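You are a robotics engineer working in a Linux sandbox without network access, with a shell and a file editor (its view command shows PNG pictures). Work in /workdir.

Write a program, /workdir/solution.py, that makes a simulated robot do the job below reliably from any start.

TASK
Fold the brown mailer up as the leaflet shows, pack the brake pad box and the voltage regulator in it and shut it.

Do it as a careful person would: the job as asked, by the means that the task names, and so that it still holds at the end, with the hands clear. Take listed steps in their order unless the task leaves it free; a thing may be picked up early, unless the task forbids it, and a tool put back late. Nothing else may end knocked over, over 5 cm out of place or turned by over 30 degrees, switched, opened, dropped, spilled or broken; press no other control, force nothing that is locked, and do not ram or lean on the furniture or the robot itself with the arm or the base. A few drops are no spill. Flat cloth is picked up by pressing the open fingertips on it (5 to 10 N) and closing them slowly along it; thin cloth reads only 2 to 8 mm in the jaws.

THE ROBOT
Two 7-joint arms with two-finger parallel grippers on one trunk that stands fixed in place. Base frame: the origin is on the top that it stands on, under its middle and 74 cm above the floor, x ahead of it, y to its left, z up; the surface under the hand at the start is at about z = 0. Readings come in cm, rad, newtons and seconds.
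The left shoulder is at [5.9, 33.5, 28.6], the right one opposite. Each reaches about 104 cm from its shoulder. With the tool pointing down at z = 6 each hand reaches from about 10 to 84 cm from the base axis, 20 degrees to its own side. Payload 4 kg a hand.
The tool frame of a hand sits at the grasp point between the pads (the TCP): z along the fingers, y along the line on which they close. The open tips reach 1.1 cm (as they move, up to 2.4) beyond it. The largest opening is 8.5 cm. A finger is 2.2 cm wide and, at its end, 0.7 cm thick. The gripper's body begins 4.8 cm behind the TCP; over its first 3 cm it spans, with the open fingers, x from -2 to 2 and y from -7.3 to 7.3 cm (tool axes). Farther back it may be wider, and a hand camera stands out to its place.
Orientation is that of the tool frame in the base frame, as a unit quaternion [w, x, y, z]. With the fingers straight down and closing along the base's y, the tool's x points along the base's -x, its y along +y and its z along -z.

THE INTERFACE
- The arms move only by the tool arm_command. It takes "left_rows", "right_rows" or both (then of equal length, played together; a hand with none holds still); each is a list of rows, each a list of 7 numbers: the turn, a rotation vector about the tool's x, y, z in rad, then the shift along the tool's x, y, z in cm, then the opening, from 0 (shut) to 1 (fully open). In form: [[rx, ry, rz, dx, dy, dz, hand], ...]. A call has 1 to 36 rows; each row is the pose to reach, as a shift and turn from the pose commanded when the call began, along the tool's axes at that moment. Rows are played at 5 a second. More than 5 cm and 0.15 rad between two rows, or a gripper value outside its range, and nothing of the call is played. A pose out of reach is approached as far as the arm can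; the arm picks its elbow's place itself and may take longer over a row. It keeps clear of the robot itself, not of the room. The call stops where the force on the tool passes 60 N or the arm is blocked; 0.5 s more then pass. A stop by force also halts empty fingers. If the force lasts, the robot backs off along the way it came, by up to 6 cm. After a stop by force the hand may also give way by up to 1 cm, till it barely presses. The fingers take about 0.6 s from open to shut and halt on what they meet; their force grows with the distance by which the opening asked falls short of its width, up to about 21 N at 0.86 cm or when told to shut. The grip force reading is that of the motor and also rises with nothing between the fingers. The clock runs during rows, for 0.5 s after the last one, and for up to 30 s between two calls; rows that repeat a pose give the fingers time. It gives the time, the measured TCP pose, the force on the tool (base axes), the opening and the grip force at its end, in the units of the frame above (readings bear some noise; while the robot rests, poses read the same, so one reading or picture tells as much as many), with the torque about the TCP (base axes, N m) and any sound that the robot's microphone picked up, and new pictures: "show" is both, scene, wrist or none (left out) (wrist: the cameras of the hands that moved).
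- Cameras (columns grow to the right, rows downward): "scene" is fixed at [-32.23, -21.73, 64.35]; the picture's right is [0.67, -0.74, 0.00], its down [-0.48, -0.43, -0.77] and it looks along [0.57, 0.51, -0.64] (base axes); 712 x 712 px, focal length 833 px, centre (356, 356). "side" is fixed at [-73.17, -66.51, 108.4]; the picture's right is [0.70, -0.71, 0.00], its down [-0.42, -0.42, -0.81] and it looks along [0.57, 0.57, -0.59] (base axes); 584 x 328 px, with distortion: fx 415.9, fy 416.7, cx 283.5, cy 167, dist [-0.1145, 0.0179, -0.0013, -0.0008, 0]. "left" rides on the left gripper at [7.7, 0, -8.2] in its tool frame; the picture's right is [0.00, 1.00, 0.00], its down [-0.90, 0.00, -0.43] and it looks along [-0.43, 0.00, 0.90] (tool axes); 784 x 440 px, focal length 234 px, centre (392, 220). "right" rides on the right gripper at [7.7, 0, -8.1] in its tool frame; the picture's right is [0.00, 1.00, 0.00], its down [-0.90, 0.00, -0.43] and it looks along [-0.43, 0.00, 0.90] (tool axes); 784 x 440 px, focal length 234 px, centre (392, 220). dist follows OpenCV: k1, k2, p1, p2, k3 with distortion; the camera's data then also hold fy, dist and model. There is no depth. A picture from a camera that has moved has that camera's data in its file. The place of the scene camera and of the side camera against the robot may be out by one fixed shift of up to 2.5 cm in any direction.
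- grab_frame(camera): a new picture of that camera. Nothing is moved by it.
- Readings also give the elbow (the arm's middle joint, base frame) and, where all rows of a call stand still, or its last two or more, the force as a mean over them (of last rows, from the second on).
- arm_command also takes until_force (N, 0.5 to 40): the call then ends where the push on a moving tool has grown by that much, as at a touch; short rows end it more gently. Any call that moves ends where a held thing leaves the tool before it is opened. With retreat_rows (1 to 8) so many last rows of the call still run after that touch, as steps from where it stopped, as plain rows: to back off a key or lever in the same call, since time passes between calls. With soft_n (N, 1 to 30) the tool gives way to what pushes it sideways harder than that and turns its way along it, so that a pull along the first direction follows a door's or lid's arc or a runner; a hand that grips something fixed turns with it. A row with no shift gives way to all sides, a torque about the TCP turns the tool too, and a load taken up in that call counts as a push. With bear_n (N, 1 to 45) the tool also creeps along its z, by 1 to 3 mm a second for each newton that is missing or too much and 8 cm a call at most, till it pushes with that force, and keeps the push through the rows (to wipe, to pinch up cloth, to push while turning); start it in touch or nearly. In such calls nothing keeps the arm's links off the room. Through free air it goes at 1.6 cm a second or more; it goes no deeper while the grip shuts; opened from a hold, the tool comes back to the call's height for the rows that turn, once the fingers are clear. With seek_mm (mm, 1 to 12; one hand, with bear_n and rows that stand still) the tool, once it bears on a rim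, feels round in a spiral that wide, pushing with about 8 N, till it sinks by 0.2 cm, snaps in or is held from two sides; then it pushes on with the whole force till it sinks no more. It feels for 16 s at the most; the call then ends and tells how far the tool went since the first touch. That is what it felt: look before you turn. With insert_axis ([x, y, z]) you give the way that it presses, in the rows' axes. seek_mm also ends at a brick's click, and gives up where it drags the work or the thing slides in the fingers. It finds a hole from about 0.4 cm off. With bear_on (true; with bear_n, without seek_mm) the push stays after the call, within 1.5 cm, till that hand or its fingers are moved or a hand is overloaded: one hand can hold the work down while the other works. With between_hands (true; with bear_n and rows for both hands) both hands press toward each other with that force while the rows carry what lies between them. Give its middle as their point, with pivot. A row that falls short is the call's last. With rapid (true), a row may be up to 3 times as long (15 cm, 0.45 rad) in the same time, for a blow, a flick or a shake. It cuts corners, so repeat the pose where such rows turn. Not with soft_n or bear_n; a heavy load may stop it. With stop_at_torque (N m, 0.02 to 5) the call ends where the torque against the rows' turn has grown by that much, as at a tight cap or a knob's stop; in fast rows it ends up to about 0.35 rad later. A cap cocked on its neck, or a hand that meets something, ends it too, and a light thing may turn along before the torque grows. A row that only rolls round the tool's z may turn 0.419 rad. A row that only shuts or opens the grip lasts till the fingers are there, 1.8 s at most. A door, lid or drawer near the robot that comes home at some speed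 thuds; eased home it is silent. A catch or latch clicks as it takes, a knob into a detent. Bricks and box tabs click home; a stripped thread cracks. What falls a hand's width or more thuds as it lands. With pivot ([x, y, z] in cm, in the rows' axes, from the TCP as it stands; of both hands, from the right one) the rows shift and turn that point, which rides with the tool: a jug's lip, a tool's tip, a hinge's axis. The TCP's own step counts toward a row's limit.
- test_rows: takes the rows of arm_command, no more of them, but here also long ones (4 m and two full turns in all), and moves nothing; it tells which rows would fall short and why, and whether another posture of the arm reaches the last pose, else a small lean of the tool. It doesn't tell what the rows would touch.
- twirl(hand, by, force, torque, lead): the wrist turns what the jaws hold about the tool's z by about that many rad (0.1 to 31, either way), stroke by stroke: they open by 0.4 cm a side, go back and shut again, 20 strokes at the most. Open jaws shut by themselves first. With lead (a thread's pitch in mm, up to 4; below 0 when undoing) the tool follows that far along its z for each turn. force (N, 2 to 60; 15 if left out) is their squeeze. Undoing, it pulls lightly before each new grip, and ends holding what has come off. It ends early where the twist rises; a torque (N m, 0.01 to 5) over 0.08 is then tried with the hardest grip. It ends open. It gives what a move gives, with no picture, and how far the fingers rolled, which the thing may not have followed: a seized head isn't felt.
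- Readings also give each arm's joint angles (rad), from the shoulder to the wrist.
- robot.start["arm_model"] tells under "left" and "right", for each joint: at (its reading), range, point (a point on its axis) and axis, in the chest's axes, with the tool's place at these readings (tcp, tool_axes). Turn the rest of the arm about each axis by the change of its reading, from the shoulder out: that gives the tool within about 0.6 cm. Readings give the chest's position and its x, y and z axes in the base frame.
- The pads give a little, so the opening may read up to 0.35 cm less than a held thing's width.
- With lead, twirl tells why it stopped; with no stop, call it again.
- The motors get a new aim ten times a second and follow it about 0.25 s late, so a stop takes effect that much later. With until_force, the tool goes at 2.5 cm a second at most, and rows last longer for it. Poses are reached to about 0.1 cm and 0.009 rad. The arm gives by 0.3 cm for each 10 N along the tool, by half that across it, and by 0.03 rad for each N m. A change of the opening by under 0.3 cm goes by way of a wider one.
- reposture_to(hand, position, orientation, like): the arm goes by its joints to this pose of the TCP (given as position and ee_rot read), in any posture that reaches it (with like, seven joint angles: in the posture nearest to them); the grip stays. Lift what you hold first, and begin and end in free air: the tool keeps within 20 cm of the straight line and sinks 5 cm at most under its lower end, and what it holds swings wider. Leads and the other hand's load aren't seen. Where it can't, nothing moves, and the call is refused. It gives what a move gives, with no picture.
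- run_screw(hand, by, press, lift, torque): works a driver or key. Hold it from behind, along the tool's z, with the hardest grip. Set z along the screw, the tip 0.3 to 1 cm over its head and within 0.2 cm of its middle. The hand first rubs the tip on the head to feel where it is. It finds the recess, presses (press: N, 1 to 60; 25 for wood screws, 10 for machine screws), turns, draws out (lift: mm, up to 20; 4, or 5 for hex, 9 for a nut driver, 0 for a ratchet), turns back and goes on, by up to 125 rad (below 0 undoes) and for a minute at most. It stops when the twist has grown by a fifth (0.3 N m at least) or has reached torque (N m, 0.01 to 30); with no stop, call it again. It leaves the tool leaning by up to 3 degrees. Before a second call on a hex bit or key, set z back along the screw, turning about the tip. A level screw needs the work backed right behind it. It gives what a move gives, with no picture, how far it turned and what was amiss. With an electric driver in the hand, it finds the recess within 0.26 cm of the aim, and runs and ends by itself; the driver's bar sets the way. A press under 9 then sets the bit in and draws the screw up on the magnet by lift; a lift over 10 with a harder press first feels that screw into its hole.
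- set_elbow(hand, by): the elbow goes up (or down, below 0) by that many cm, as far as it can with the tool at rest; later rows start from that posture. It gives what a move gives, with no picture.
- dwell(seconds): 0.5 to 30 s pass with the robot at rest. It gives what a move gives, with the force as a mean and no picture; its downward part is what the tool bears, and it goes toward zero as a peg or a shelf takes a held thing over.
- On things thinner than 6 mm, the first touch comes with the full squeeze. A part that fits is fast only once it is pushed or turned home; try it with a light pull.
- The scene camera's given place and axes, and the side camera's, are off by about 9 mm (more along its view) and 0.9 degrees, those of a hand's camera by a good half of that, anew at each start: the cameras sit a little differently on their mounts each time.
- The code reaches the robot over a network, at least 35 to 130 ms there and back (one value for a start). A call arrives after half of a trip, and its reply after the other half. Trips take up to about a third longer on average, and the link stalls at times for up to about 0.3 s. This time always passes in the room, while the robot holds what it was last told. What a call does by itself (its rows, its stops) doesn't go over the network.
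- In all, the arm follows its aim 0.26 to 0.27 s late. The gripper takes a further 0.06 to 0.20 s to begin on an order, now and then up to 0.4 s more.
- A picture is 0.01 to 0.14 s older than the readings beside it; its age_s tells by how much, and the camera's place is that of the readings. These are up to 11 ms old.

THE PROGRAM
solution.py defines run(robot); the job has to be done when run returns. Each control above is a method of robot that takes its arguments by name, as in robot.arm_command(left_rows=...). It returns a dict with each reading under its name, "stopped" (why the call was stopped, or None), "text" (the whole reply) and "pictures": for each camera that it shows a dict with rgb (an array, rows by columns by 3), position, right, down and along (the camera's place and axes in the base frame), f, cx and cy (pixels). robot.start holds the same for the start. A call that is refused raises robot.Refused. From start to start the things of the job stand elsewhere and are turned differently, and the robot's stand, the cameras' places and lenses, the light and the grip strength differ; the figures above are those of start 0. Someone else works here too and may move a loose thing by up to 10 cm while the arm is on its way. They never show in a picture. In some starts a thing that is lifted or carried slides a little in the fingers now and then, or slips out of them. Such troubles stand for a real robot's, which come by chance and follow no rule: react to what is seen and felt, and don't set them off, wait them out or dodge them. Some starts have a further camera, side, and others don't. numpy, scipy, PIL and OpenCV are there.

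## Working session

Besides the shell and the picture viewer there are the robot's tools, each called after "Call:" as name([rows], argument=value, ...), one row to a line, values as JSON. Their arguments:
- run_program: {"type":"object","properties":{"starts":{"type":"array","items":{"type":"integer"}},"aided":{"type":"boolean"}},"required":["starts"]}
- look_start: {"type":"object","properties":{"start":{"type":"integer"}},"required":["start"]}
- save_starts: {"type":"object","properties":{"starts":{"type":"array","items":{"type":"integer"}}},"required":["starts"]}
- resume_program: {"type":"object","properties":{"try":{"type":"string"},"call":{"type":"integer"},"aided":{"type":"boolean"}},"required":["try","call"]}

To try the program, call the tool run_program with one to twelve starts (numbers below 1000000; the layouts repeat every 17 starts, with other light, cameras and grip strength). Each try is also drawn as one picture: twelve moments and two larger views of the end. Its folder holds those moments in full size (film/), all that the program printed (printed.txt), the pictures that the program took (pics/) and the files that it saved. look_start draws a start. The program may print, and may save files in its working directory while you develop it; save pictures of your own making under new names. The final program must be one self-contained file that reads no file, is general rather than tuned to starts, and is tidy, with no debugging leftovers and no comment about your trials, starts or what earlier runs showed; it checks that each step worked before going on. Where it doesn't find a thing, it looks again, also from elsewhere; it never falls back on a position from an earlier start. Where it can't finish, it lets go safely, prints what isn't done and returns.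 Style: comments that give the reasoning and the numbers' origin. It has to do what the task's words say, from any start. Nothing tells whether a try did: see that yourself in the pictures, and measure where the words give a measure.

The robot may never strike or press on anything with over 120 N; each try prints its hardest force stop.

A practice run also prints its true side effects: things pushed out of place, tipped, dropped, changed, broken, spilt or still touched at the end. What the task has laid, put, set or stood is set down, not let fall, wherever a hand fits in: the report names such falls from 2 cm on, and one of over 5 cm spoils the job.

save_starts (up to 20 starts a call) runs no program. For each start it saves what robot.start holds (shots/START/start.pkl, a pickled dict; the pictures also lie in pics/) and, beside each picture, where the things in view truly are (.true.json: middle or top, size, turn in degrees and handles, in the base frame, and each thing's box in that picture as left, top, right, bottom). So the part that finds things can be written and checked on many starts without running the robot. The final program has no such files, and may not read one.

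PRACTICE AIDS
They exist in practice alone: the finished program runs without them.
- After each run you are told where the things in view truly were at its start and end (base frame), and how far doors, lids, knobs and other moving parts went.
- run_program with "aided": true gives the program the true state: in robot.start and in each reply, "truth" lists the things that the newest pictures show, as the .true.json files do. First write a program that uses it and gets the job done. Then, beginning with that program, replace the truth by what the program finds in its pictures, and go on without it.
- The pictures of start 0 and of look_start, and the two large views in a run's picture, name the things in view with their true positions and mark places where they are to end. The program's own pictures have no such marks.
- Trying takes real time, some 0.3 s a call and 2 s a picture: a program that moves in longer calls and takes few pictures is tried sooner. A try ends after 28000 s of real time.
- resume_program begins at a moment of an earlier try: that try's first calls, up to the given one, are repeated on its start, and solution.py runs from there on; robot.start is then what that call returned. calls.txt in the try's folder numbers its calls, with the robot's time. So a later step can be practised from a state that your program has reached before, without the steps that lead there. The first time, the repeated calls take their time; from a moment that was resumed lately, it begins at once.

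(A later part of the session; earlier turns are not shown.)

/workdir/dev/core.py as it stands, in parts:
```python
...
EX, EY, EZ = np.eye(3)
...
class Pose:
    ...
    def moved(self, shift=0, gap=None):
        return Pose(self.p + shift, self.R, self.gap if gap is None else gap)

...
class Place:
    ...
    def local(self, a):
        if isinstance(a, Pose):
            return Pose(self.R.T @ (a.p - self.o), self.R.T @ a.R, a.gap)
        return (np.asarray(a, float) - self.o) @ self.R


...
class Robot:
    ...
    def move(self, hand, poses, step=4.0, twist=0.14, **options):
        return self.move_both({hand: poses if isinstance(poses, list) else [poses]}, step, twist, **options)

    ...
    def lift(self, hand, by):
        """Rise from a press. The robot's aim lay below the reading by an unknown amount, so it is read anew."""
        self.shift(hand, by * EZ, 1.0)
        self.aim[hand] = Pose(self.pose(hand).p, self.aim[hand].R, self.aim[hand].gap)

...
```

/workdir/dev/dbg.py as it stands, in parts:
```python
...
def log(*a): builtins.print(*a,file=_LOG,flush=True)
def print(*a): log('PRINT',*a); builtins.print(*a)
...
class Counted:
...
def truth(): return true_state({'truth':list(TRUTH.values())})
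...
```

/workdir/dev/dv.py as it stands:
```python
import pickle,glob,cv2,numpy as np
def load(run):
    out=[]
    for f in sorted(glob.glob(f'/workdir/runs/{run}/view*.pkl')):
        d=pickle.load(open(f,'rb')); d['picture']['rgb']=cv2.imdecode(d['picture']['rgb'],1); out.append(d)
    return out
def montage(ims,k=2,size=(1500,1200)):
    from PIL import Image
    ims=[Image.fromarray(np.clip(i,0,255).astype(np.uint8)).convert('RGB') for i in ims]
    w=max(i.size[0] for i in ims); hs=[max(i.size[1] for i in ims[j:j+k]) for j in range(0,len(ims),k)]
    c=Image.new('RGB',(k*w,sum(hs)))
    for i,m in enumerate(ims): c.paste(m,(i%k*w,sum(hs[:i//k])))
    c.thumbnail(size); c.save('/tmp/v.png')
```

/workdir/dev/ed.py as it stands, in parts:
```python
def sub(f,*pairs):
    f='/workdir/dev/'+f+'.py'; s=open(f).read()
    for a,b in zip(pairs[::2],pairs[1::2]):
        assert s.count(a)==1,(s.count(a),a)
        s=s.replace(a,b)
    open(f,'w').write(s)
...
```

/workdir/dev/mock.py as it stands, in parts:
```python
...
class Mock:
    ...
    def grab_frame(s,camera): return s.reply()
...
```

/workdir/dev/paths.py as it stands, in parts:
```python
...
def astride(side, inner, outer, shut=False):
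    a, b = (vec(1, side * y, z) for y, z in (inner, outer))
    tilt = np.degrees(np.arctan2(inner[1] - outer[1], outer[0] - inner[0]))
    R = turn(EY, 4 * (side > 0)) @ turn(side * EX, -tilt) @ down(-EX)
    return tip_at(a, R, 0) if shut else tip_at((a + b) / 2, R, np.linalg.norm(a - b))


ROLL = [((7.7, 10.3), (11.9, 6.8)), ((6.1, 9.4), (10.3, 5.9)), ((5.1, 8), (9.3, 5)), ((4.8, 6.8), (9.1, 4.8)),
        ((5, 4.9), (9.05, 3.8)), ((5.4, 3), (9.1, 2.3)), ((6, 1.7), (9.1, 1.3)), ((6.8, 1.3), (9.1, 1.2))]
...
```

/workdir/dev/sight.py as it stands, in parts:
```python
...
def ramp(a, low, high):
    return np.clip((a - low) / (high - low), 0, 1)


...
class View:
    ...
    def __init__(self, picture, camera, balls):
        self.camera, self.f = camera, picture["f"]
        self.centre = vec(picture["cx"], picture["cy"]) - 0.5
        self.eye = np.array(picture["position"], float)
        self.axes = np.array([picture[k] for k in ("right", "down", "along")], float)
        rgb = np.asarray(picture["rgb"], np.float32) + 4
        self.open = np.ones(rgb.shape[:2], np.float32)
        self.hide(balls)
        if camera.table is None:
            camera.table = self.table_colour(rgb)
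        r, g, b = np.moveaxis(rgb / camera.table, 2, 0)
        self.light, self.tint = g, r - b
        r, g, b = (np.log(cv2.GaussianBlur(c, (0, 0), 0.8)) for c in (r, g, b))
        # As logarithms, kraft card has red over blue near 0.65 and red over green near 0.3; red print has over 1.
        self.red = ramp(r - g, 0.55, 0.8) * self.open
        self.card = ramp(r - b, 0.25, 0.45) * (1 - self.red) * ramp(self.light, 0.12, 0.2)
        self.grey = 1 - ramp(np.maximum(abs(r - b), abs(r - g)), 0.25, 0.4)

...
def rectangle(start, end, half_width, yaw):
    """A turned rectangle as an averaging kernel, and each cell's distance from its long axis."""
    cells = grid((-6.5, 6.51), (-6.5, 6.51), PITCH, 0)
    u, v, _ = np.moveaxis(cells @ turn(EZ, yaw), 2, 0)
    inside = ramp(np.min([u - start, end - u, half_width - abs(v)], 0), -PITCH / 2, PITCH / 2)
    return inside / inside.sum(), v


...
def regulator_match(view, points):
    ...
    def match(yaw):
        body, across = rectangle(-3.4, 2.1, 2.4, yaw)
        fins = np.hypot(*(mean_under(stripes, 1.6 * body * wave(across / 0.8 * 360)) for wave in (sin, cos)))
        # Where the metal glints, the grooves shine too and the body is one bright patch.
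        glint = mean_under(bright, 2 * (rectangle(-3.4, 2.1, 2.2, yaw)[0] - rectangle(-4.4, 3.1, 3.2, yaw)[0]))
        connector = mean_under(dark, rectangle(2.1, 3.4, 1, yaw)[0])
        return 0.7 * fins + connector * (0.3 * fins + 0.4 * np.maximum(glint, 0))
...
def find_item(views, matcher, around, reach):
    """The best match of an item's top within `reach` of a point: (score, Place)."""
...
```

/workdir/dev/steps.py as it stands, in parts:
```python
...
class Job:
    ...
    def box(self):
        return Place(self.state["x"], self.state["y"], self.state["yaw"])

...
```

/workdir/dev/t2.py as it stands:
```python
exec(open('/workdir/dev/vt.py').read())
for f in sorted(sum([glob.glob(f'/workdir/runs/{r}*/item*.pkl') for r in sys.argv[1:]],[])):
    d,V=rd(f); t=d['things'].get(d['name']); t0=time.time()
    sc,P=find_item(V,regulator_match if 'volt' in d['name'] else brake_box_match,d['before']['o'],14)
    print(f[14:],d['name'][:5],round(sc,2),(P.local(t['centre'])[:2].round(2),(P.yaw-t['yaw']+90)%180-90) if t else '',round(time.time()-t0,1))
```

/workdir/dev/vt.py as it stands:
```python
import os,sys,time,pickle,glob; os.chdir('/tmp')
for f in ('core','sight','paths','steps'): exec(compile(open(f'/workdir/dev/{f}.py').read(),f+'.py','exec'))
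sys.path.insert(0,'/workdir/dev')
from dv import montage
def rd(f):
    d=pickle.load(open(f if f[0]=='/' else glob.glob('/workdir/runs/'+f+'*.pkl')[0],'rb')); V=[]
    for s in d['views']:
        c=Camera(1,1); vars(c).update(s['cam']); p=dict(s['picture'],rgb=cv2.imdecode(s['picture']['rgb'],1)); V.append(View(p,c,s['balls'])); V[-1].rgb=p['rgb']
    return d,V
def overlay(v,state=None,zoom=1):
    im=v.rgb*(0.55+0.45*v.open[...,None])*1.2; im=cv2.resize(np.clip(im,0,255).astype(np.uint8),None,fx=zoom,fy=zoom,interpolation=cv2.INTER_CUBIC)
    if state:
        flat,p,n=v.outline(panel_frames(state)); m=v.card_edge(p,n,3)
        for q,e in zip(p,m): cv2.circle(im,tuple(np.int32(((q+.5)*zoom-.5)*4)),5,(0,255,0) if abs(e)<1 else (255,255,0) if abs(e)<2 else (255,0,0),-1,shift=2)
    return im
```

```bash
cd /workdir/dev
cat > x1.py <<'E'
def run(robot):
    job=Job(Counted(robot)); bot=job.bot; hand='left'; side=1; job.state.update(x=28.8,y=18.5,yaw=0); self=job
    def show(tag):
        p,ang,T=truth(); log(tag,[ang.get(k) for k in ('lO','lT','lI','lFe','lBe')],p, T['brown mailer left inner wall'])
    def pic(): bot.io.grab_frame(camera='right')
    squeeze, top = (astride(side, (8.3, z), (9, z), shut=True) for z in (1.2, 6.7))
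    bot.aim[hand]=self.box(astride(side,*ROLL[-1]))
    top=self.box(top)
    bot.move(hand, [self.box(squeeze)] * 5, 0.3); show('sq')
    loose = bot.aim[hand].moved(gap=1.8)
    bot.move(hand, [loose, loose, loose], 1); show('loose')
    bot.move(hand, [loose.moved(7 * EZ)], 1); show('up'); pic()
    bot.move(hand, [top.moved(1.5 * EZ)] * 2 + [top.moved(0.2 * EZ)], 0.5)
    for f in (5,10,15,20,30):
        bot.move(hand,[bot.aim[hand]]*8,bear_n=f); show(f)
    pic()
    bot.lift(hand,2); show('lift')
E
./B x1.py; sed -n 215,222p ../runs/046_start8/calls.txt | cut -c1-150
```

```text
215 578.9 s arm_command
216 579.9 s arm_command
217 587.7 s arm_command
218 589.5 s arm_command
219 595.9 s arm_command
220 598.1 s arm_command
221 601.7 s arm_command
222 603.7 s arm_command
```

Call:
resume_program(try="046_start8", call=219, aided=true)

```text
start 8: the program ran to its end; ended at 622 s after 12 calls; force stops 0; side effects: returns is still touched; returns lid is still touched; returns right dust is still touched; returns right back ear is still touched; returns right side is still touched; picture: runs/047_start8/film.png
truly, at the start (base frame, cm): brown mailer middle [9.8, 16.9, 0.2], turned -64.0 degrees; brake pad box middle [31.9, -1.0, 0.9], turned 85.0 degrees; brown mailer inside top [10.1, 17.1, 0.3], turned -64.0 degrees; voltage regulator middle [30.6, 38.1, 0.9], turned -52.0 degrees; mailer leaflet middle [51.5, 20.9, 13.3], turned -81.0 degrees; brown mailer right lid wing middle [28.9, 15.2, 0.2], turned to 0.0 degrees (shut 90.0, open 0.0); brown mailer right back ear middle [21.8, 10.9, 0.2], turned to 0.0 degrees (shut 90.0, open 0.0); brown mailer right inner wall middle [18.1, 0.0, 0.2], turned to -0.0 degrees (shut 90.0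, open 0.0); brown mailer right wall top middle [16.6, 3.0, 0.2], turned to -0.0 degrees (shut 90.0, open 0.0); red plug middle [23.2, -11.4, 0.7], turned -90.0 degrees; brown mailer right outer wall middle [15.1, 6.2, 0.2], turned to -0.0 degrees (shut 90.0, open 0.0); brown mailer lid middle [24.5, 24.2, 0.2], turned to -0.0 degrees (shut 90.0, open 0.0); brown mailer tuck flap middle [31.5, 27.7, 0.2], turned to -0.0 degrees (shut 90.0, open 0.0); brown mailer back wall middle [17.2, 20.6, 0.2], turned to -0.0 degrees (shut 90.0, open 0.0); red plug middle [23.2, -16.6, 0.7], turned -90.0 degrees; blue plug middle [23.2, -19.9, 0.7], turned -90.0 degrees
truly, at the end (base frame, cm): brown mailer middle [28.6, 18.3, 0.2], turned -90.0 degrees; brake pad box middle [33.9, -11.5, 0.9], turned -180.0 degrees; brown mailer inside top [29.0, 18.3, 0.3], turned -90.0 degrees; voltage regulator middle [33.8, 46.5, 0.9], turned 0.0 degrees; brown mailer right back ear middle [31.7, 10.2, 3.3], turned to 100.8 degrees (shut 90.0, open 0.0); brown mailer left wall top middle [28.6, 26.8, 6.4], turned to 94.7 degrees (shut 90.0, open 0.0); brown mailer right outer wall middle [28.6, 6.3, 0.2], turned to -0.0 degrees (shut 90.0, open 0.0); brown mailer right front ear middle [25.4, 9.5, 3.3], turned to 82.5 degrees (shut 90.0, open 0.0); brown mailer left outer wall middle [28.6, 27.1, 3.3], turned to 89.6 degrees (shut 90.0, open 0.0); brown mailer left inner wall middle [28.6, 26.4, 3.3], turned to 84.6 degrees (shut 90.0, open 0.0); brown mailer left lid wing middle [36.5, 28.2, 10.8], turned to -0.5 degrees (shut 90.0, open 0.0); brown mailer left back ear middle [31.7, 26.8, 3.3], turned to 89.6 degrees (shut 90.0, open 0.0); brown mailer left front ear middle [25.5, 26.8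, 3.3], turned to 89.6 degrees (shut 90.0, open 0.0); brown mailer right wall top middle [28.5, 2.8, 0.2], turned to 0.4 degrees (shut 90.0, open 0.0); brown mailer back wall middle [33.9, 18.2, 3.3], turned to 86.5 degrees (shut 90.0, open 0.0); brown mailer front wall middle [23.2, 18.3, 3.3], turned to 85.8 degrees (shut 90.0, open 0.0)
truly, parts that move: brown mailer right lid wing turns from 90 (shut) to 0 (open) degrees: 0 at the start, -0.6 to 0.3 on the way, -0.6 at the end; brown mailer right back ear turns from 90 (shut) to 0 (open) degrees: 0 at the start, -65.8 to 172 on the way, 100.8 at the end; brown mailer right inner wall turns from 90 (shut) to 0 (open) degrees: -0 at the start, -0 to -0 on the way, -0 at the end; brown mailer right wall top turns from 90 (shut) to 0 (open) degrees: -0 at the start, -0 to 0.4 on the way, 0.4 at the end; brown mailer right outer wall turns from 90 (shut) to 0 (open) degrees: -0 at the start, -0 to 0.6 on the way, -0 at the end; brown mailer lid turns from 90 (shut) to 0 (open) degrees: -0 at the start, -46.9 to 8 on the way, -25.2 at the end; brown mailer tuck flap turns from 90 (shut) to 0 (open) degrees: -0 at the start, -27.8 to 73.6 on the way, 4.1 at the end; brown mailer back wall turns from 90 (shut) to 0 (open) degrees: -0 at the start, -0.1 to 160.5 on the way, 86.5 at the end
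```

```bash
cd /workdir/dev && cut -c1-200 ../runs/047_start8/log.txt | sed "s/{'name.*//"; grep -m1 -o "{'name.*" ../runs/047_start8/log.txt; ls ../runs/047_start8/pics
```

```text
  1 run:1515 L [30 26.8 3.8] err[-0.01 -0.03 0.22] F[-0 -4 10] w0.93   | box 28.6 18.3 -0 F=86 B=87 lFe=90 rFe=82 lBe=90 rBe=101 lO=90 lT=72 lI=109
sq [89.9, 71.5, 108.6, 89.5, 89.5] [28.6        18.3        -0.33540106] 
  2 run:1517 L [30 26.8 3.8] err[-0.01 -0.03 0.23] w1.80   |  lT=76 lI=103
loose [89.7, 76.4, 102.8, 89.5, 89.4] [28.6        18.3        -0.33540106] 
  3 run:1518 L [30 26.9 10.7] w1.80   | 
up [89.7, 76.9, 102.3, 89.5, 89.4] [28.6        18.3        -0.33540106] 
  5 run:1519 L [29.9 26.9 9.3] w0.00   | 
  6 run:1521 L [29.9 26.9 9.1] F[-1 0 4] w0.00  heard: click |  lT=80 lI=99
5 [89.6, 80.5, 98.8, 89.4, 89.4] [28.6        18.3        -0.12409858] 
  7 run:1521 L [29.9 26.9 9 ] F[-0 -0 9] w0.00   |  lT=87 lI=93
10 [89.5, 86.7, 92.6, 89.4, 89.4] [28.6        18.3        -0.12409858] 
  8 run:1521 L [29.9 26.9 9 ] F[-1 0 15] w0.00   |  lT=90 lI=90
15 [89.6, 89.7, 89.7, 89.4, 89.4] [28.6        18.3        -0.12409858] 
  9 run:1521 L [29.9 26.8 9 ] F[-2 0 20] w0.00   |  lT=93 lI=86
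20 [89.6, 93.4, 86.0, 89.6, 89.5] [28.6        18.3        -0.12409858] 
  10 run:1521 L [29.9 26.8 9 ] F[-3 0 29] w0.00   | 
30 [89.8, 94.7, 84.6, 89.6, 89.6] [28.6        18.3        -0.12409858] 
  12 lift:268 L [29.8 26.9 10 ] err[-0.12 0.1 -0.95] w0.00   | 
lift [89.6, 94.7, 84.6, 89.6, 89.6] [28.6        18.3        -0.12409858] 
{'name': 'brown mailer left inner wall', 'centre': [28.6, 26.5, 3.6], 'handles': [[28.6, 26.5, 1.3]], 'moves': 'turns', 'axis': [1.0, 0.0, 0.0], 'pivot': [28.6, 26.5, 6.7], 'now': 108.6, 'shut_open': [90.0, 0.0]}
260_right.json
260_right.png
267_right.json
267_right.png
```

```bash
cd /workdir/dev && cat > x1.py <<'E'
def run(robot):
    job=Job(Counted(robot)); bot=job.bot; hand='left'; side=1; job.state.update(x=28.8,y=18.5,yaw=0); self=job
    def show(tag):
        p,ang,T=truth(); log(tag,[ang.get(k) for k in ('lO','lT','lI','lFe','lBe','F','B')])
    def pic(): bot.io.grab_frame(camera='right')
    squeeze, top = (astride(side, (8.3, z), (9, z), shut=True) for z in (1.2, 6.7))
    top=self.box(top)
    bot.io.grab_frame(camera='scene'); pic(); show('start')
    bot.move(hand, [top.moved(1.5 * EZ)] * 2 + [top.moved(0.2 * EZ)], 0.5); show('over')
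    for f in (3,6,10,20):
        bot.move(hand,[bot.aim[hand]]*8,bear_n=f); show(f)
    pic()
    bot.lift(hand,2); show('lift')
E
./B x1.py
```

```text
(no output)
```

Call:
resume_program(try="046_start8", call=221, aided=true)

```text
start 8: the program ran to its end; ended at 619 s after 9 calls; force stops 0; side effects: returns is still touched; returns lid is still touched; returns right dust is still touched; returns right back ear is still touched; returns right side is still touched; picture: runs/048_start8/film.png
truly, at the start (base frame, cm): brown mailer middle [9.8, 16.9, 0.2], turned -64.0 degrees; brake pad box middle [31.9, -1.0, 0.9], turned 85.0 degrees; brown mailer inside top [10.1, 17.1, 0.3], turned -64.0 degrees; voltage regulator middle [30.6, 38.1, 0.9], turned -52.0 degrees; mailer leaflet middle [51.5, 20.9, 13.3], turned -81.0 degrees; brown mailer right lid wing middle [28.9, 15.2, 0.2], turned to 0.0 degrees (shut 90.0, open 0.0); brown mailer right back ear middle [21.8, 10.9, 0.2], turned to 0.0 degrees (shut 90.0, open 0.0); brown mailer right inner wall middle [18.1, 0.0, 0.2], turned to -0.0 degrees (shut 90.0, open 0.0); brown mailer right wall top middle [16.6, 3.0, 0.2], turned to -0.0 degrees (shut 90.0, open 0.0); red plug middle [23.2, -11.4, 0.7], turned -90.0 degrees; brown mailer right outer wall middle [15.1, 6.2, 0.2], turned to -0.0 degrees (shut 90.0, open 0.0); brown mailer lid middle [24.5, 24.2, 0.2], turned to -0.0 degrees (shut 90.0, open 0.0); brown mailer tuck flap middle [31.5, 27.7, 0.2], turned to -0.0 degrees (shut 90.0, open 0.0); brown mailer back wall middle [17.2, 20.6, 0.2], turned to -0.0 degrees (shut 90.0, open 0.0); red plug middle [23.2, -16.6, 0.7], turned -90.0 degrees; blue plug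 middle [23.2, -19.9, 0.7], turned -90.0 degrees
truly, at the end (base frame, cm): brown mailer middle [28.6, 18.3, 0.2], turned -90.0 degrees; brake pad box middle [33.9, -11.5, 0.9], turned -180.0 degrees; brown mailer inside top [29.0, 18.3, 0.3], turned -90.0 degrees; voltage regulator middle [33.8, 46.5, 0.9], turned 0.0 degrees; brown mailer right back ear middle [31.7, 10.2, 3.3], turned to 100.8 degrees (shut 90.0, open 0.0); brown mailer left wall top middle [28.6, 26.8, 6.4], turned to 93.5 degrees (shut 90.0, open 0.0); brown mailer right outer wall middle [28.5, 6.3, 0.2], turned to -0.0 degrees (shut 90.0, open 0.0); brown mailer right front ear middle [25.4, 9.5, 3.3], turned to 82.5 degrees (shut 90.0, open 0.0); brown mailer left lid wing middle [36.5, 28.2, 10.8], turned to -0.5 degrees (shut 90.0, open 0.0); brown mailer left inner wall middle [28.6, 26.4, 3.3], turned to 85.8 degrees (shut 90.0, open 0.0); brown mailer left outer wall middle [28.6, 27.1, 3.3], turned to 89.6 degrees (shut 90.0, open 0.0); brown mailer left back ear middle [31.7, 26.8, 3.3], turned to 89.6 degrees (shut 90.0, open 0.0); brown mailer right wall top middle [28.5, 2.8, 0.2], turned to 0.4 degrees (shut 90.0, open 0.0); brown mailer left front ear middle [25.5, 26.8, 3.3], turned to 89.7 degrees (shut 90.0, open 0.0); brown mailer back wall middle [33.9, 18.2, 3.3], turned to 86.5 degrees (shut 90.0, open 0.0); brown mailer front wall middle [23.2, 18.3, 3.3], turned to 85.8 degrees (shut 90.0, open 0.0)
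truly, parts that move: brown mailer right lid wing turns from 90 (shut) to 0 (open) degrees: 0 at the start, 0 to 0 on the way, 0 at the end; brown mailer right back ear turns from 90 (shut) to 0 (open) degrees: 0 at the start, 0 to 100.8 on the way, 100.8 at the end; brown mailer right inner wall turns from 90 (shut) to 0 (open) degrees: -0 at the start, -0 to -0 on the way, -0 at the end; brown mailer right wall top turns from 90 (shut) to 0 (open) degrees: -0 at the start, -0 to 0.4 on the way, 0.4 at the end; brown mailer right outer wall turns from 90 (shut) to 0 (open) degrees: -0 at the start, -0 to -0 on the way, -0 at the end; brown mailer lid turns from 90 (shut) to 0 (open) degrees: -0 at the start, -0 to -0 on the way, -0 at the end; brown mailer tuck flap turns from 90 (shut) to 0 (open) degrees: -0 at the start, -0 to -0 on the way, -0 at the end; brown mailer back wall turns from 90 (shut) to 0 (open) degrees: -0 at the start, -0 to 86.7 on the way, 86.5 at the end
```

```bash
cd /workdir/dev; cut -c1-200 ../runs/048_start8/log.txt; ls ../runs/048_start8/pics
```

```text
start [89.7, 76.8, 102.4, 89.5, 89.4, 85.8, 86.6]
  3 run:1515 L [30 26.9 9.2] w0.00   | box 28.6 18.3 -0 F=86 B=87 lFe=90 rFe=82 lBe=89 rBe=101 lO=90 lT=77 lI=102
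over [89.7, 77.1, 102.1, 89.5, 89.4, 85.8, 86.6]
  4 run:1517 L [30.1 26.8 9.1] F[-0 0 3] w0.00  heard: click |  lT=81 lI=98
3 [89.6, 80.8, 98.4, 89.4, 89.4, 85.8, 86.6]
  5 run:1517 L [30.1 26.8 9.1] F[-1 0 6] w0.00   | 
6 [89.6, 80.9, 98.4, 89.4, 89.4, 85.8, 86.6]
  6 run:1517 L [30.1 26.7 9 ] F[-1 0 9] w0.00   |  lT=87 lI=92
10 [90.3, 87.0, 92.3, 89.8, 89.8, 85.8, 86.6]
  7 run:1517 L [30.1 26.8 9 ] F[-2 0 19] w0.00   |  lT=94 lI=86
20 [90.1, 93.5, 85.9, 90.2, 90.3, 85.8, 86.6]
  9 lift:268 L [30 26.8 10.4] err[-0.07 0.09 -0.53] w0.00   | 
lift [89.6, 93.5, 85.8, 89.7, 89.6, 85.8, 86.5]
259_scene.json
259_scene.png
260_right.json
260_right.png
266_right.json
266_right.png
```

```bash
cd /workdir/dev && cat > x1.py <<'E'
def run(robot):
    job=Job(Counted(robot)); bot=job.bot; hand='left'; side=1; job.state.update(x=28.8,y=18.5,yaw=0); self=job
    def show(tag):
        p,ang,T=truth(); log(tag,[ang.get(k) for k in ('lO','lT','lI','lFe','lBe')],bot.now['left_finger_force'])
    squeeze, top = (astride(side, (8.3, z), (9, z), shut=True) for z in (1.2, 6.7))
    bot.aim[hand]=self.box(astride(side,*ROLL[-1]))
    top=self.box(top)
    for g in (1.5,1.1,0.75,0.4,0,0.75,1.1,1.8):
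        bot.move(hand, [self.box(squeeze).moved(gap=g)] * 5, 0.3); show(g)
    bot.move(hand, [bot.aim[hand].moved(7 * EZ)], 1); show('up')
E
./B x1.py
```

```text
(no output)
```

Call:
resume_program(try="046_start8", call=219, aided=true)

```text
start 8: the program ran to its end; ended at 618 s after 9 calls; force stops 0; side effects: returns is still touched; returns lid is still touched; returns right dust is still touched; returns right back ear is still touched; returns right side is still touched; picture: runs/049_start8/film.png
truly, at the start (base frame, cm): brown mailer middle [9.8, 16.9, 0.2], turned -64.0 degrees; brake pad box middle [31.9, -1.0, 0.9], turned 85.0 degrees; brown mailer inside top [10.1, 17.1, 0.3], turned -64.0 degrees; voltage regulator middle [30.6, 38.1, 0.9], turned -52.0 degrees; mailer leaflet middle [51.5, 20.9, 13.3], turned -81.0 degrees; brown mailer right lid wing middle [28.9, 15.2, 0.2], turned to 0.0 degrees (shut 90.0, open 0.0); brown mailer right back ear middle [21.8, 10.9, 0.2], turned to 0.0 degrees (shut 90.0, open 0.0); brown mailer right inner wall middle [18.1, 0.0, 0.2], turned to -0.0 degrees (shut 90.0, open 0.0); brown mailer right wall top middle [16.6, 3.0, 0.2], turned to -0.0 degrees (shut 90.0, open 0.0); red plug middle [23.2, -11.4, 0.7], turned -90.0 degrees; brown mailer right outer wall middle [15.1, 6.2, 0.2], turned to -0.0 degrees (shut 90.0, open 0.0); brown mailer lid middle [24.5, 24.2, 0.2], turned to -0.0 degrees (shut 90.0, open 0.0); brown mailer tuck flap middle [31.5, 27.7, 0.2], turned to -0.0 degrees (shut 90.0, open 0.0); brown mailer back wall middle [17.2, 20.6, 0.2], turned to -0.0 degrees (shut 90.0, open 0.0); red plug middle [23.2, -16.6, 0.7], turned -90.0 degrees;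 blue plug middle [23.2, -19.9, 0.7], turned -90.0 degrees
truly, at the end (base frame, cm): brown mailer middle [28.6, 18.3, 0.2], turned -90.0 degrees; brake pad box middle [33.9, -11.5, 0.9], turned -180.0 degrees; brown mailer inside top [29.0, 18.3, 0.3], turned -90.0 degrees; voltage regulator middle [33.8, 46.5, 0.9], turned 0.0 degrees; brown mailer right back ear middle [31.7, 10.2, 3.3], turned to 100.7 degrees (shut 90.0, open 0.0); brown mailer left wall top middle [28.6, 26.8, 6.5], turned to 80.7 degrees (shut 90.0, open 0.0); brown mailer right outer wall middle [28.6, 6.3, 0.2], turned to -0.0 degrees (shut 90.0, open 0.0); brown mailer right front ear middle [25.4, 9.5, 3.3], turned to 82.5 degrees (shut 90.0, open 0.0); brown mailer left lid wing middle [36.5, 28.3, 10.8], turned to -0.5 degrees (shut 90.0, open 0.0); brown mailer left inner wall middle [28.6, 26.4, 3.5], turned to 98.6 degrees (shut 90.0, open 0.0); brown mailer left outer wall middle [28.6, 27.1, 3.3], turned to 89.6 degrees (shut 90.0, open 0.0); brown mailer left back ear middle [31.7, 26.8, 3.3], turned to 89.4 degrees (shut 90.0, open 0.0); brown mailer right wall top middle [28.5, 2.8, 0.2], turned to 0.4 degrees (shut 90.0, open 0.0); brown mailer back wall middle [33.9, 18.3, 3.3], turned to 86.6 degrees (shut 90.0, open 0.0); brown mailer left front ear middle [25.5, 26.8, 3.3], turned to 89.4 degrees (shut 90.0, open 0.0); brown mailer front wall middle [23.2, 18.3, 3.3], turned to 85.8 degrees (shut 90.0, open 0.0)
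truly, parts that move: brown mailer right lid wing turns from 90 (shut) to 0 (open) degrees: 0 at the start, 0 to 0 on the way, 0 at the end; brown mailer right back ear turns from 90 (shut) to 0 (open) degrees: 0 at the start, 0 to 100.8 on the way, 100.7 at the end; brown mailer right inner wall turns from 90 (shut) to 0 (open) degrees: -0 at the start, -0 to -0 on the way, -0 at the end; brown mailer right wall top turns from 90 (shut) to 0 (open) degrees: -0 at the start, -0 to 0.4 on the way, 0.4 at the end; brown mailer right outer wall turns from 90 (shut) to 0 (open) degrees: -0 at the start, -0 to -0 on the way, -0 at the end; brown mailer lid turns from 90 (shut) to 0 (open) degrees: -0 at the start, -0 to -0 on the way, -0 at the end; brown mailer tuck flap turns from 90 (shut) to 0 (open) degrees: -0 at the start, -0 to -0 on the way, -0 at the end; brown mailer back wall turns from 90 (shut) to 0 (open) degrees: -0 at the start, -0 to 86.7 on the way, 86.6 at the end
```

```bash
cd /workdir/dev; cut -c1-200 ../runs/049_start8/log.txt
```

```text
  1 run:1515 L [30 26.4 3.9] err[-0.01 -0.36 0.33] F[-4 -11 14] w1.73   | box 28.6 18.3 -0 F=86 B=87 lFe=89 rFe=82 lBe=89 rBe=101 lO=89 lT=76 lI=95
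1.5 [89.2, 75.8, 95.4, 89.3, 89.4] 10.4
  2 run:1515 L [30 26.8 3.7] F[-1 -4 8] w0.96  heard: click |  lT=80 lI=100
1.1 [89.7, 80.5, 99.8, 89.4, 89.4] 5.9
  3 run:1515 L [30 26.8 3.7] F[-1 -2 6] w0.96   | 
0.75 [89.7, 80.5, 99.8, 89.4, 89.4] 5.6
  4 run:1515 L [30 26.8 3.7] F[-1 -2 6] w0.90   | 
0.4 [89.7, 80.5, 99.9, 89.4, 89.4] 18.6
  5 run:1515 L [30 26.8 3.7] F[-1 -2 7] w0.90   | 
0 [89.7, 80.5, 99.9, 89.4, 89.4] 35.1
  6 run:1515 L [30 26.8 3.7] w0.90   | 
0.75 [89.7, 80.5, 99.8, 89.4, 89.4] 6.6
  7 run:1515 L [30 26.8 3.7] w1.14   | 
1.1 [89.6, 80.7, 98.6, 89.4, 89.4] 0.7
  8 run:1515 L [30 26.8 3.7] w1.80   | 
1.8 [89.6, 80.7, 98.6, 89.4, 89.4] 0.1
  9 run:1516 L [29.9 26.9 10.6] w1.80   | 
up [89.6, 80.7, 98.6, 89.4, 89.4] 0.1
```

```bash
cd /workdir/dev
cat ed.py; python3 - <<'E'
import sys; sys.path.insert(0,'/workdir/dev')
from ed import *
sub('sight.py','''        # As logarithms, kraft card has red over blue near 0.65 and red over green near 0.3; red print has over 1.
        self.red = ramp(r - g, 0.55, 0.8) * self.open''','''        # As logarithms, kraft card has red over blue near 0.65, and green midway between them. In red print,
        # even where glare makes it pink, green is as low as blue.
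        self.red = ramp(r + b - 2 * g, 0.22, 0.4) * ramp(r - g, 0.2, 0.35) * self.open''')
E
timeout 550 python3 t2.py 046 045 2>&1 | awk '{print}' | cut -c1-100 | grep -v "start0/item0[01][5-9]" | head -90
```

```text
def sub(f,*pairs):
    f='/workdir/dev/'+f+'.py'; s=open(f).read()
    for a,b in zip(pairs[::2],pairs[1::2]):
        assert s.count(a)==1,(s.count(a),a)
        s=s.replace(a,b)
    open(f,'w').write(s)
def swap(f,start,end,new):
    f='/workdir/dev/'+f+'.py'; s=open(f).read(); a=s.index(start); b=s.index(end,a+1) if end else len(s)
    open(f,'w').write(s[:a]+new+s[b:])
045_start4/item0022.pkl volta 0.31 (array([0.06, 0.22]), np.float64(0.0)) 0.7
045_start4/item0032.pkl brake 0.71 (array([0.16, 0.19]), np.float64(1.0)) 0.3
045_start7/item0022.pkl volta 0.63 (array([-0.01, -0.2 ]), np.float64(1.0)) 0.7
045_start7/item0032.pkl brake 0.75 (array([-0.09, -0.11]), np.float64(1.0)) 0.3
045_start7/item0258.pkl volta 0.49 (array([-0.26, -0.35]), np.float64(1.0)) 0.7
045_start9/item0022.pkl volta 0.64 (array([ 0.02, -0.16]), np.float64(1.0)) 0.7
045_start9/item0032.pkl brake 0.68 (array([-0.05,  0.11]), np.float64(1.0)) 0.3
045_start9/item0279.pkl volta 0.57 (array([0.25, 0.12]), np.float64(1.0)) 0.7
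046_start0/item0022.pkl volta 0.85 (array([ 0.04, -0.04]), np.float64(0.0)) 0.7
046_start0/item0036.pkl brake 0.73 (array([ 0.08, -0.16]), np.float64(0.0)) 1.0
046_start0/item0044.pkl brake 0.73 (array([ 0.08, -0.16]), np.float64(0.0)) 1.0
046_start0/item0105.pkl brake 0.74 (array([ 0.08, -0.16]), np.float64(0.0)) 1.0
046_start0/item0113.pkl brake 0.72 (array([ 0.2 , -0.18]), np.float64(0.0)) 1.1
046_start0/item0121.pkl brake 0.73 (array([ 0.2 , -0.18]), np.float64(0.0)) 1.0
046_start0/item0129.pkl brake 0.74 (array([-0.05, -0.15]), np.float64(0.0)) 1.0
046_start0/item0137.pkl brake 0.73 (array([-0.05, -0.15]), np.float64(0.0)) 0.9
046_start0/item0217.pkl brake 0.75 (array([ 0.08, -0.16]), np.float64(0.0)) 1.1
046_start0/item0225.pkl brake 0.75 (array([ 0.08, -0.16]), np.float64(0.0)) 1.2
046_start0/item0233.pkl brake 0.73 (array([ 0.08, -0.16]), np.float64(0.0)) 1.1
046_start0/item0241.pkl brake 0.74 (array([ 0.08, -0.16]), np.float64(0.0)) 1.0
046_start0/item0249.pkl brake 0.74 (array([ 0.08, -0.16]), np.float64(0.0)) 1.0
046_start0/item0257.pkl brake 0.73 (array([ 0.08, -0.16]), np.float64(0.0)) 1.0
046_start1/item0022.pkl volta 0.48 (array([-1.32, -0.01]), np.float64(0.0)) 0.7
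046_start1/item0030.pkl volta 0.83 (array([-0.09, -0.09]), np.float64(0.0)) 0.7
046_start1/item0034.pkl volta 0.81 (array([-0.06,  0.08]), np.float64(0.0)) 0.7
046_start1/item0044.pkl brake 0.76 (array([0.3 , 0.01]), np.float64(0.0)) 0.3
046_start1/item0326.pkl volta 0.2 (array([-10.64,  12.26]), np.float64(79.0)) 2.7
046_start11/item0022.pkl volta 0.77 (array([ 0.01, -0.2 ]), np.float64(1.0)) 0.7
046_start11/item0032.pkl brake 0.79 (array([ 0.17, -0.05]), np.float64(0.0)) 0.4
046_start11/item0281.pkl volta 0.26 (array([0.86, 2.19]), np.float64(-89.0)) 3.4
046_start11/item0291.pkl volta 0.29 (array([13.06,  4.27]), np.float64(-38.0)) 3.0
046_start5/item0022.pkl volta 0.75 (array([0.18, 0.01]), np.float64(0.0)) 0.9
046_start5/item0032.pkl brake 0.76 (array([-0.02, -0.17]), np.float64(0.0)) 0.4
046_start5/item0284.pkl volta 0.65 (array([-0.3 , -0.24]), np.float64(1.0)) 0.8
046_start5/item0298.pkl volta 0.89 (array([-1.35, -0.05]), np.float64(0.0)) 1.0
046_start5/item0303.pkl brake 0.77 (array([-0.07, -0.25]), np.float64(-1.0)) 0.4
046_start5/item0317.pkl brake 0.42 (array([ 0.03, -0.17]), np.float64(2.0)) 0.4
046_start6/item0022.pkl volta 0.42 (array([0.01, 0.13]), np.float64(1.0)) 0.8
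046_start6/item0032.pkl brake 0.75 (array([ 0.22, -0.07]), np.float64(0.0)) 0.4
046_start6/item0299.pkl volta 0.62 (array([0.1 , 0.25]), np.float64(1.0)) 0.8
046_start6/item0313.pkl volta 0.8 (array([-0.3 ,  0.16]), np.float64(0.0)) 0.8
046_start6/item0318.pkl brake 0.75 (array([-0.07,  0.13]), np.float64(1.0)) 0.4
046_start6/item0332.pkl brake 0.29 (array([0.38, 0.99]), np.float64(13.0)) 0.4
046_start8/item0022.pkl volta 0.84 (array([-0.09,  0.04]), np.float64(1.0)) 0.8
046_start8/item0032.pkl brake 0.75 (array([-0.1 , -0.24]), np.float64(0.0)) 0.3Traceback (most recent call last):
  File "<stdin>", line 3, in <module>
  File "/workdir/dev/ed.py", line 2, in sub
    f='/workdir/dev/'+f+'.py'; s=open(f).read()
                                 ~~~~^^^
FileNotFoundError: [Errno 2] No such file or directory: '/workdir/dev/sight.py.py'
```

```bash
cd /workdir && python3 - <<'E'
import json,glob
for s in (0,2,1):
    T={}
    for f in glob.glob(f'shots/{s}/pics/*.true.json'):
        d=json.load(open(f)); d=d if isinstance(d,list) else d.get('things',d)
        for t in d: T[t['name']]=t
    print(s)
    for k,t in T.items():
        if 'brown mailer ' not in k: print('  ',k,t.get('centre'),t.get('size'),t.get('yaw'))
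E
```

```text
0
   brown mailer [7.5, 16.0, 0.2] [17.6, 10.3, 0.3] -75.0
   brake pad box [31.9, 4.4, 0.9] [8.5, 4.8, 1.8] 8.0
   voltage regulator [26.4, 46.7, 0.9] [6.8, 4.4, 1.8] -15.0
   mailer leaflet [49.9, 19.5, 13.3] [42.0, 19.3, 26.5] -88.0
   red plug [23.2, -11.6, 0.7] [1.3, 1.3, 4.6] -90.0
   blue plug [23.2, -14.9, 0.7] [1.3, 1.3, 4.6] -90.0
2
   brown mailer [16.2, 53.8, 0.2] [17.6, 10.3, 0.3] -85.0
   brake pad box [30.5, 28.6, 0.9] [8.5, 4.8, 1.8] 98.0
   voltage regulator [29.0, 73.3, 0.9] [6.8, 4.4, 1.8] 155.0
   blue plug [23.2, 10.1, 0.7] [1.3, 1.3, 4.6] -90.0
   wiring chart [42.4, -22.0, 13.3] [42.0, 19.3, 26.5] -90.0
   red plug [23.2, 18.6, 0.7] [1.3, 1.3, 4.6] -90.0
   blue lead [11.5, 7.5, 0.3] None None
   red lead [11.4, 16.0, 0.3] None None
1
   brown mailer [14.2, 12.8, 0.2] [17.6, 10.3, 0.3] -79.0
   brake pad box [28.9, -4.5, 0.9] [8.5, 4.8, 1.8] -26.0
   voltage regulator [32.1, 38.9, 0.9] [6.8, 4.4, 1.8] 150.0
   mailer leaflet [51.7, 19.7, 13.3] [42.0, 19.3, 26.5] -90.0
   red plug [23.2, -11.4, 0.7] [1.3, 1.3, 4.6] -90.0
```

```bash
cd /workdir/dev && python3 - <<'E'
import sys; sys.path.insert(0,'/workdir/dev')
from ed import *
sub('sight','''        # As logarithms, kraft card has red over blue near 0.65 and red over green near 0.3; red print has over 1.
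        self.red = ramp(r - g, 0.55, 0.8) * self.open''','''        # As logarithms, kraft card has red over blue near 0.65, and green midway between them. In red print,
        # even where glare makes it pink, green is as low as blue.
        self.red = ramp(r + b - 2 * g, 0.18, 0.35) * ramp(r - g, 0.15, 0.3) * self.open''',
'rectangle(-3.4, 2.1, 2.4, yaw)','rectangle(-2.75, 2.75, 2.4, yaw)',
'rectangle(-3.4, 2.1, 2.2, yaw)[0] - rectangle(-4.4, 3.1, 3.2, yaw)[0]','rectangle(-2.75, 2.75, 2.2, yaw)[0] - rectangle(-3.75, 3.75, 3.2, yaw)[0]',
'rectangle(2.1, 3.4, 1, yaw)','rectangle(2.75, 4.05, 1, yaw)')
E
cat > t5.py <<'E'
exec(open('/workdir/dev/vt.py').read())
ims=[]
for f in sys.argv[1:]:
    d,V=rd(f); v=V[0]; t=d['things'].get(d['name'])
    sc,P=find_item([v],regulator_match if 'volt' in d['name'] else brake_box_match,d['before']['o'],14)
    print(f,round(sc,2),(P.local(t['centre'])[:2].round(2),(P.yaw-t['yaw']+90)%180-90))
    ims+=[v.rgb[60:330,230:560].copy(),np.uint8(255*np.dstack([v.red,v.card,ramp(v.light,1.2,1.45)*(1-v.card)]))[60:330,230:560].copy()]
montage(ims,4,(1400,900))
E
python3 t5.py 046_start0/item0036 046_start6/item0332 046_start5/item0317 046_start8/item0032 046_start1/item0022 046_start5/item0298
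```

```text
046_start0/item0036 0.83 (array([ 0.08, -0.16]), np.float64(0.0))
046_start6/item0332 0.44 (array([ 0.25, -1.15]), np.float64(-13.0))
046_start5/item0317 0.57 (array([ 0.04, -0.3 ]), np.float64(0.0))
046_start8/item0032 0.77 (array([-0.12, -0.11]), np.float64(0.0))
046_start1/item0022 0.48 (array([-0.65,  0.08]), np.float64(0.0))
046_start5/item0298 0.89 (array([-0.73, -0.05]), np.float64(0.0))
```

View /tmp/v.png

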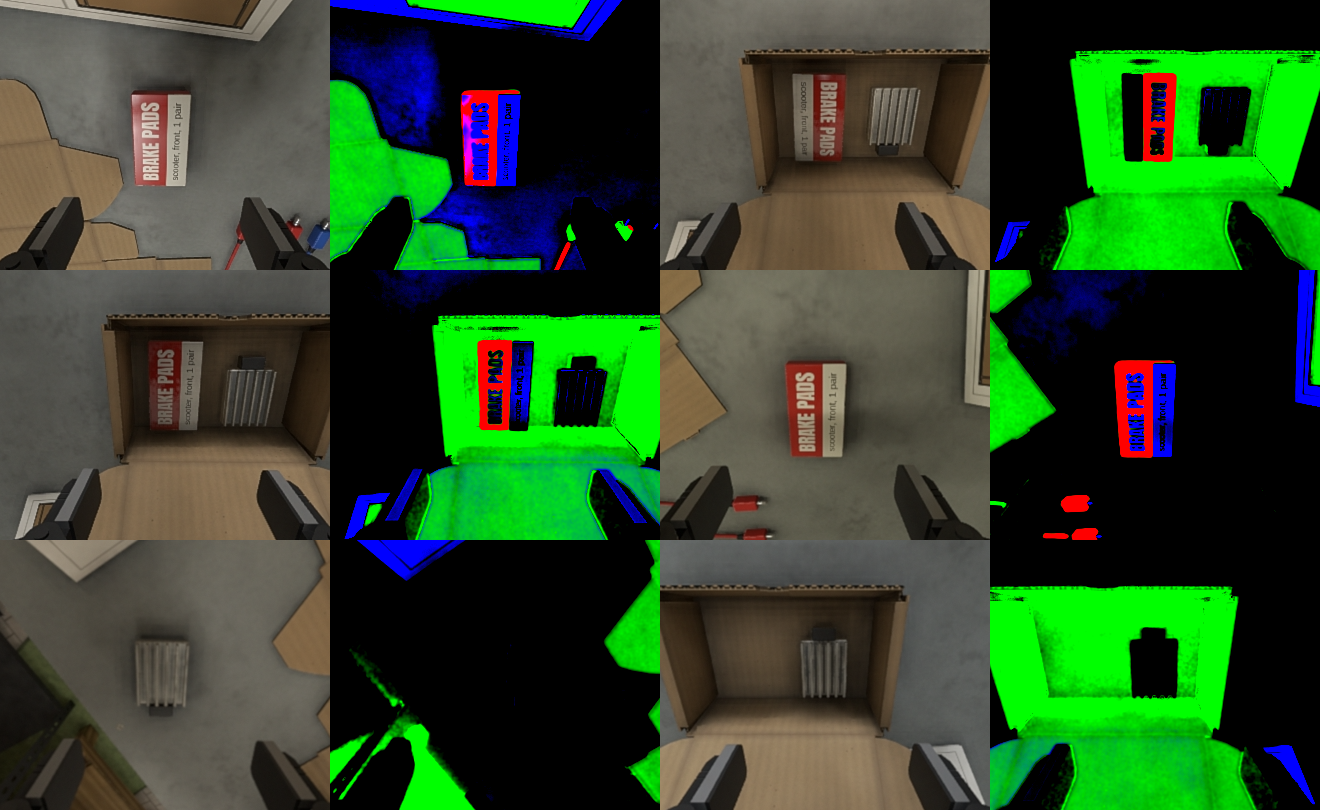

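```bash
cd /workdir/dev && ./L s8 283:312 | sed 's/stops so far.* N//' | cut -c1-170 | grep -v "views_from\|travel"; grep -h "left the tool" ../runs/046_*/log.txt | sed 's/  */ /g' | cut -c1-110
```

```text
== 049_start8
 280 lift:268 R [29.7 9.9 1.4] err[-0.07 -0.15 -1.89] w8.49 STOP in row 2 (right hand): the held thing left th
 100 lift:268 R [26.6 17.3 2.1] err[-0.25 -0.3 -1.93] w8.50 STOP in row 2 (right hand): the held thing left th
 235 lift:268 R [29.2 10.2 1.3] err[0.1 -0.09 -1.95] w8.50 STOP in row 2 (right hand): the held thing left the
 244 lift:268 R [29.7 9.8 1.4] err[-0.1 -0.05 -1.93] w8.50 STOP in row 2 (right hand): the held thing left the
 199 lift:268 R [29 10 1.4] err[0.02 -0.01 -1.93] w8.50 STOP in row 2 (right hand): the held thing left the to
 259 lift:268 R [29.8 9.8 1.4] err[0 -0.13 -1.89] w8.48 STOP in row 2 (right hand): the held thing left the to
 375 close_lid:1308 R [26.8 17.8 10.5] err[0.54 0 1.22] rot0.08 F[2 -0 2] w5.83 STOP in row 22 (right hand): t
 166 lift:268 L [30.6 24.9 1.7] err[-0.25 0.04 -1.58] w8.48 STOP in row 2 (left hand): the held thing left the
 229 let_go:1040 R [30.2 10 1.8] err[0.09 -0.17 -6.47] w8.50 STOP in row 7 (right hand): the held thing left t
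 301 side_wall:1247 L [30.2 27.1 10.7] w3.52 STOP in row 10 (left hand): the held thing left the tool; the com
 365 let_go:1040 R [30.1 10.2 2.1] err[0.08 -0.41 -6.19] F[2 1 2] w8.48 STOP in row 7 (right hand): the held t
```

```bash
cd /workdir/dev && ./L s6 39:200 | cut -c1-150 | grep -v "views_from\|travel\|catch_edge"
```

```text
(no output)
```

```bash
cd /workdir/dev; ./L 046_start8 290:312 | sed 's/stops so far.* N//' | cut -c1-170 | grep -v "views_from\|travel"; grep -l "close_lid.*left the\|close_lid.*STOP" ../runs/046_*/log.txt
```

```text
== 046_start8
 293 LOOK q[0.66, 0.66] 29.0 18.8 -0 ERR 0.29 0.57 0.12 lFe-11 lT+42 lI+25 rBe-10
 294 approach:1009 L [31.4 42.6 10.4] w0.02  | box 28.8 18.2 -1
 295 raise_flap:1114 L [31.4 42.7 2.7] w0.02  | box 28.8 18.2 -0
 296 raise_flap:1123 L [32.4 41.8 2.5] w0.02 
 297 side_wall:1241 L [30.1 30.1 12.3] w0.02 
 298 side_wall:1241 L [30.3 26.4 11.2] w0.02  | box 28.8 18.3 -0
 299 side_wall:1242 L [30.2 27.1 4.4] err[0.01 0.32 0.76] F[-2 8 27] w4.66  | box 28.8 18.3 -1 lFe=86 lBe=94 lO=38 lT=96 lI=24
 300 side_wall:1244 L [30.2 27.2 4.4] err[-0 0.18 0.81] F[-3 4 26] w4.66  | lT=82 lI=40
 301 side_wall:1247 L [30.2 27.1 10.7] w3.52 STOP in row 10 (left hand): the held thing left the tool; the commanded pose is now the  | lO=51 lT=39 lI=38
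 302 side_wall:1251 L [30.1 27 9.2] w3.52  | lO=49 lT=41 lI=40
 303 side_wall:1254 L [29.8 27.1 5.4] err[-0.43 0.04 -3.94] F[-0 -0 5] w5.41  | lBe=78 lO=18 lT=62 lI=66
 304 side_wall:1254 L [29.5 27 0.8] err[-0.23 -0.16 -4.52] F[-1 -1 10] w6.38  | F=89 lFe=88 lBe=87 lO=0 lT=87 lI=97
 305 side_wall:1254 L [29.5 27 0.7] F[-1 0 40] w6.38  | F=91 B=89
 306 side_wall:1254 L [29.6 26.9 0.7] F[-2 -0 40] w6.36 
 307 lift:268 L [29.7 26.9 1.8] err[0.1 -0.01 -0.88] rot0.03 F[5 -1 19] w4.85  | lO=4
 308 park:285 L [29.9 27.4 18.9] err[-4.14 -20.65 -5.1 ] rot0.78 F[-2 1 -1] w0.42 STOP in row 6 (right hand): the force on the tool passed its limit at 60 N (the reading 
PRINT Trying to roll over the left side wall: stopped in row 6 (right hand): the force on the tool passed its limit at 60 N (the readings are from after the stop); the co
 309 let_go:1040 L [30.4 27.1 24.8] err[0.11 -0.2 -1.09] w2.01  | box 27.6 23.7 9 F=82 B=49 L=1 rBe=89 rO=1
 310 park:285 L [33.7 48.1 23.9] err[-0.27 0.06 -0.06] w2.01  | maile [51.9 17.1 13.3] -80.0
 311 let_go:1040 R [30.9 11.5 8.8] err[0.49 0.04 0.54] rot0.06 w8.50  | B=52 rO=8
 312 park:285 R [32.9 -10.9 23 ] err[-0.07 -0.91 -1.04] rot0.06 w8.50  | lBe=71 lO=0 lT=51 lI=51
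../runs/046_start6/log.txt
```

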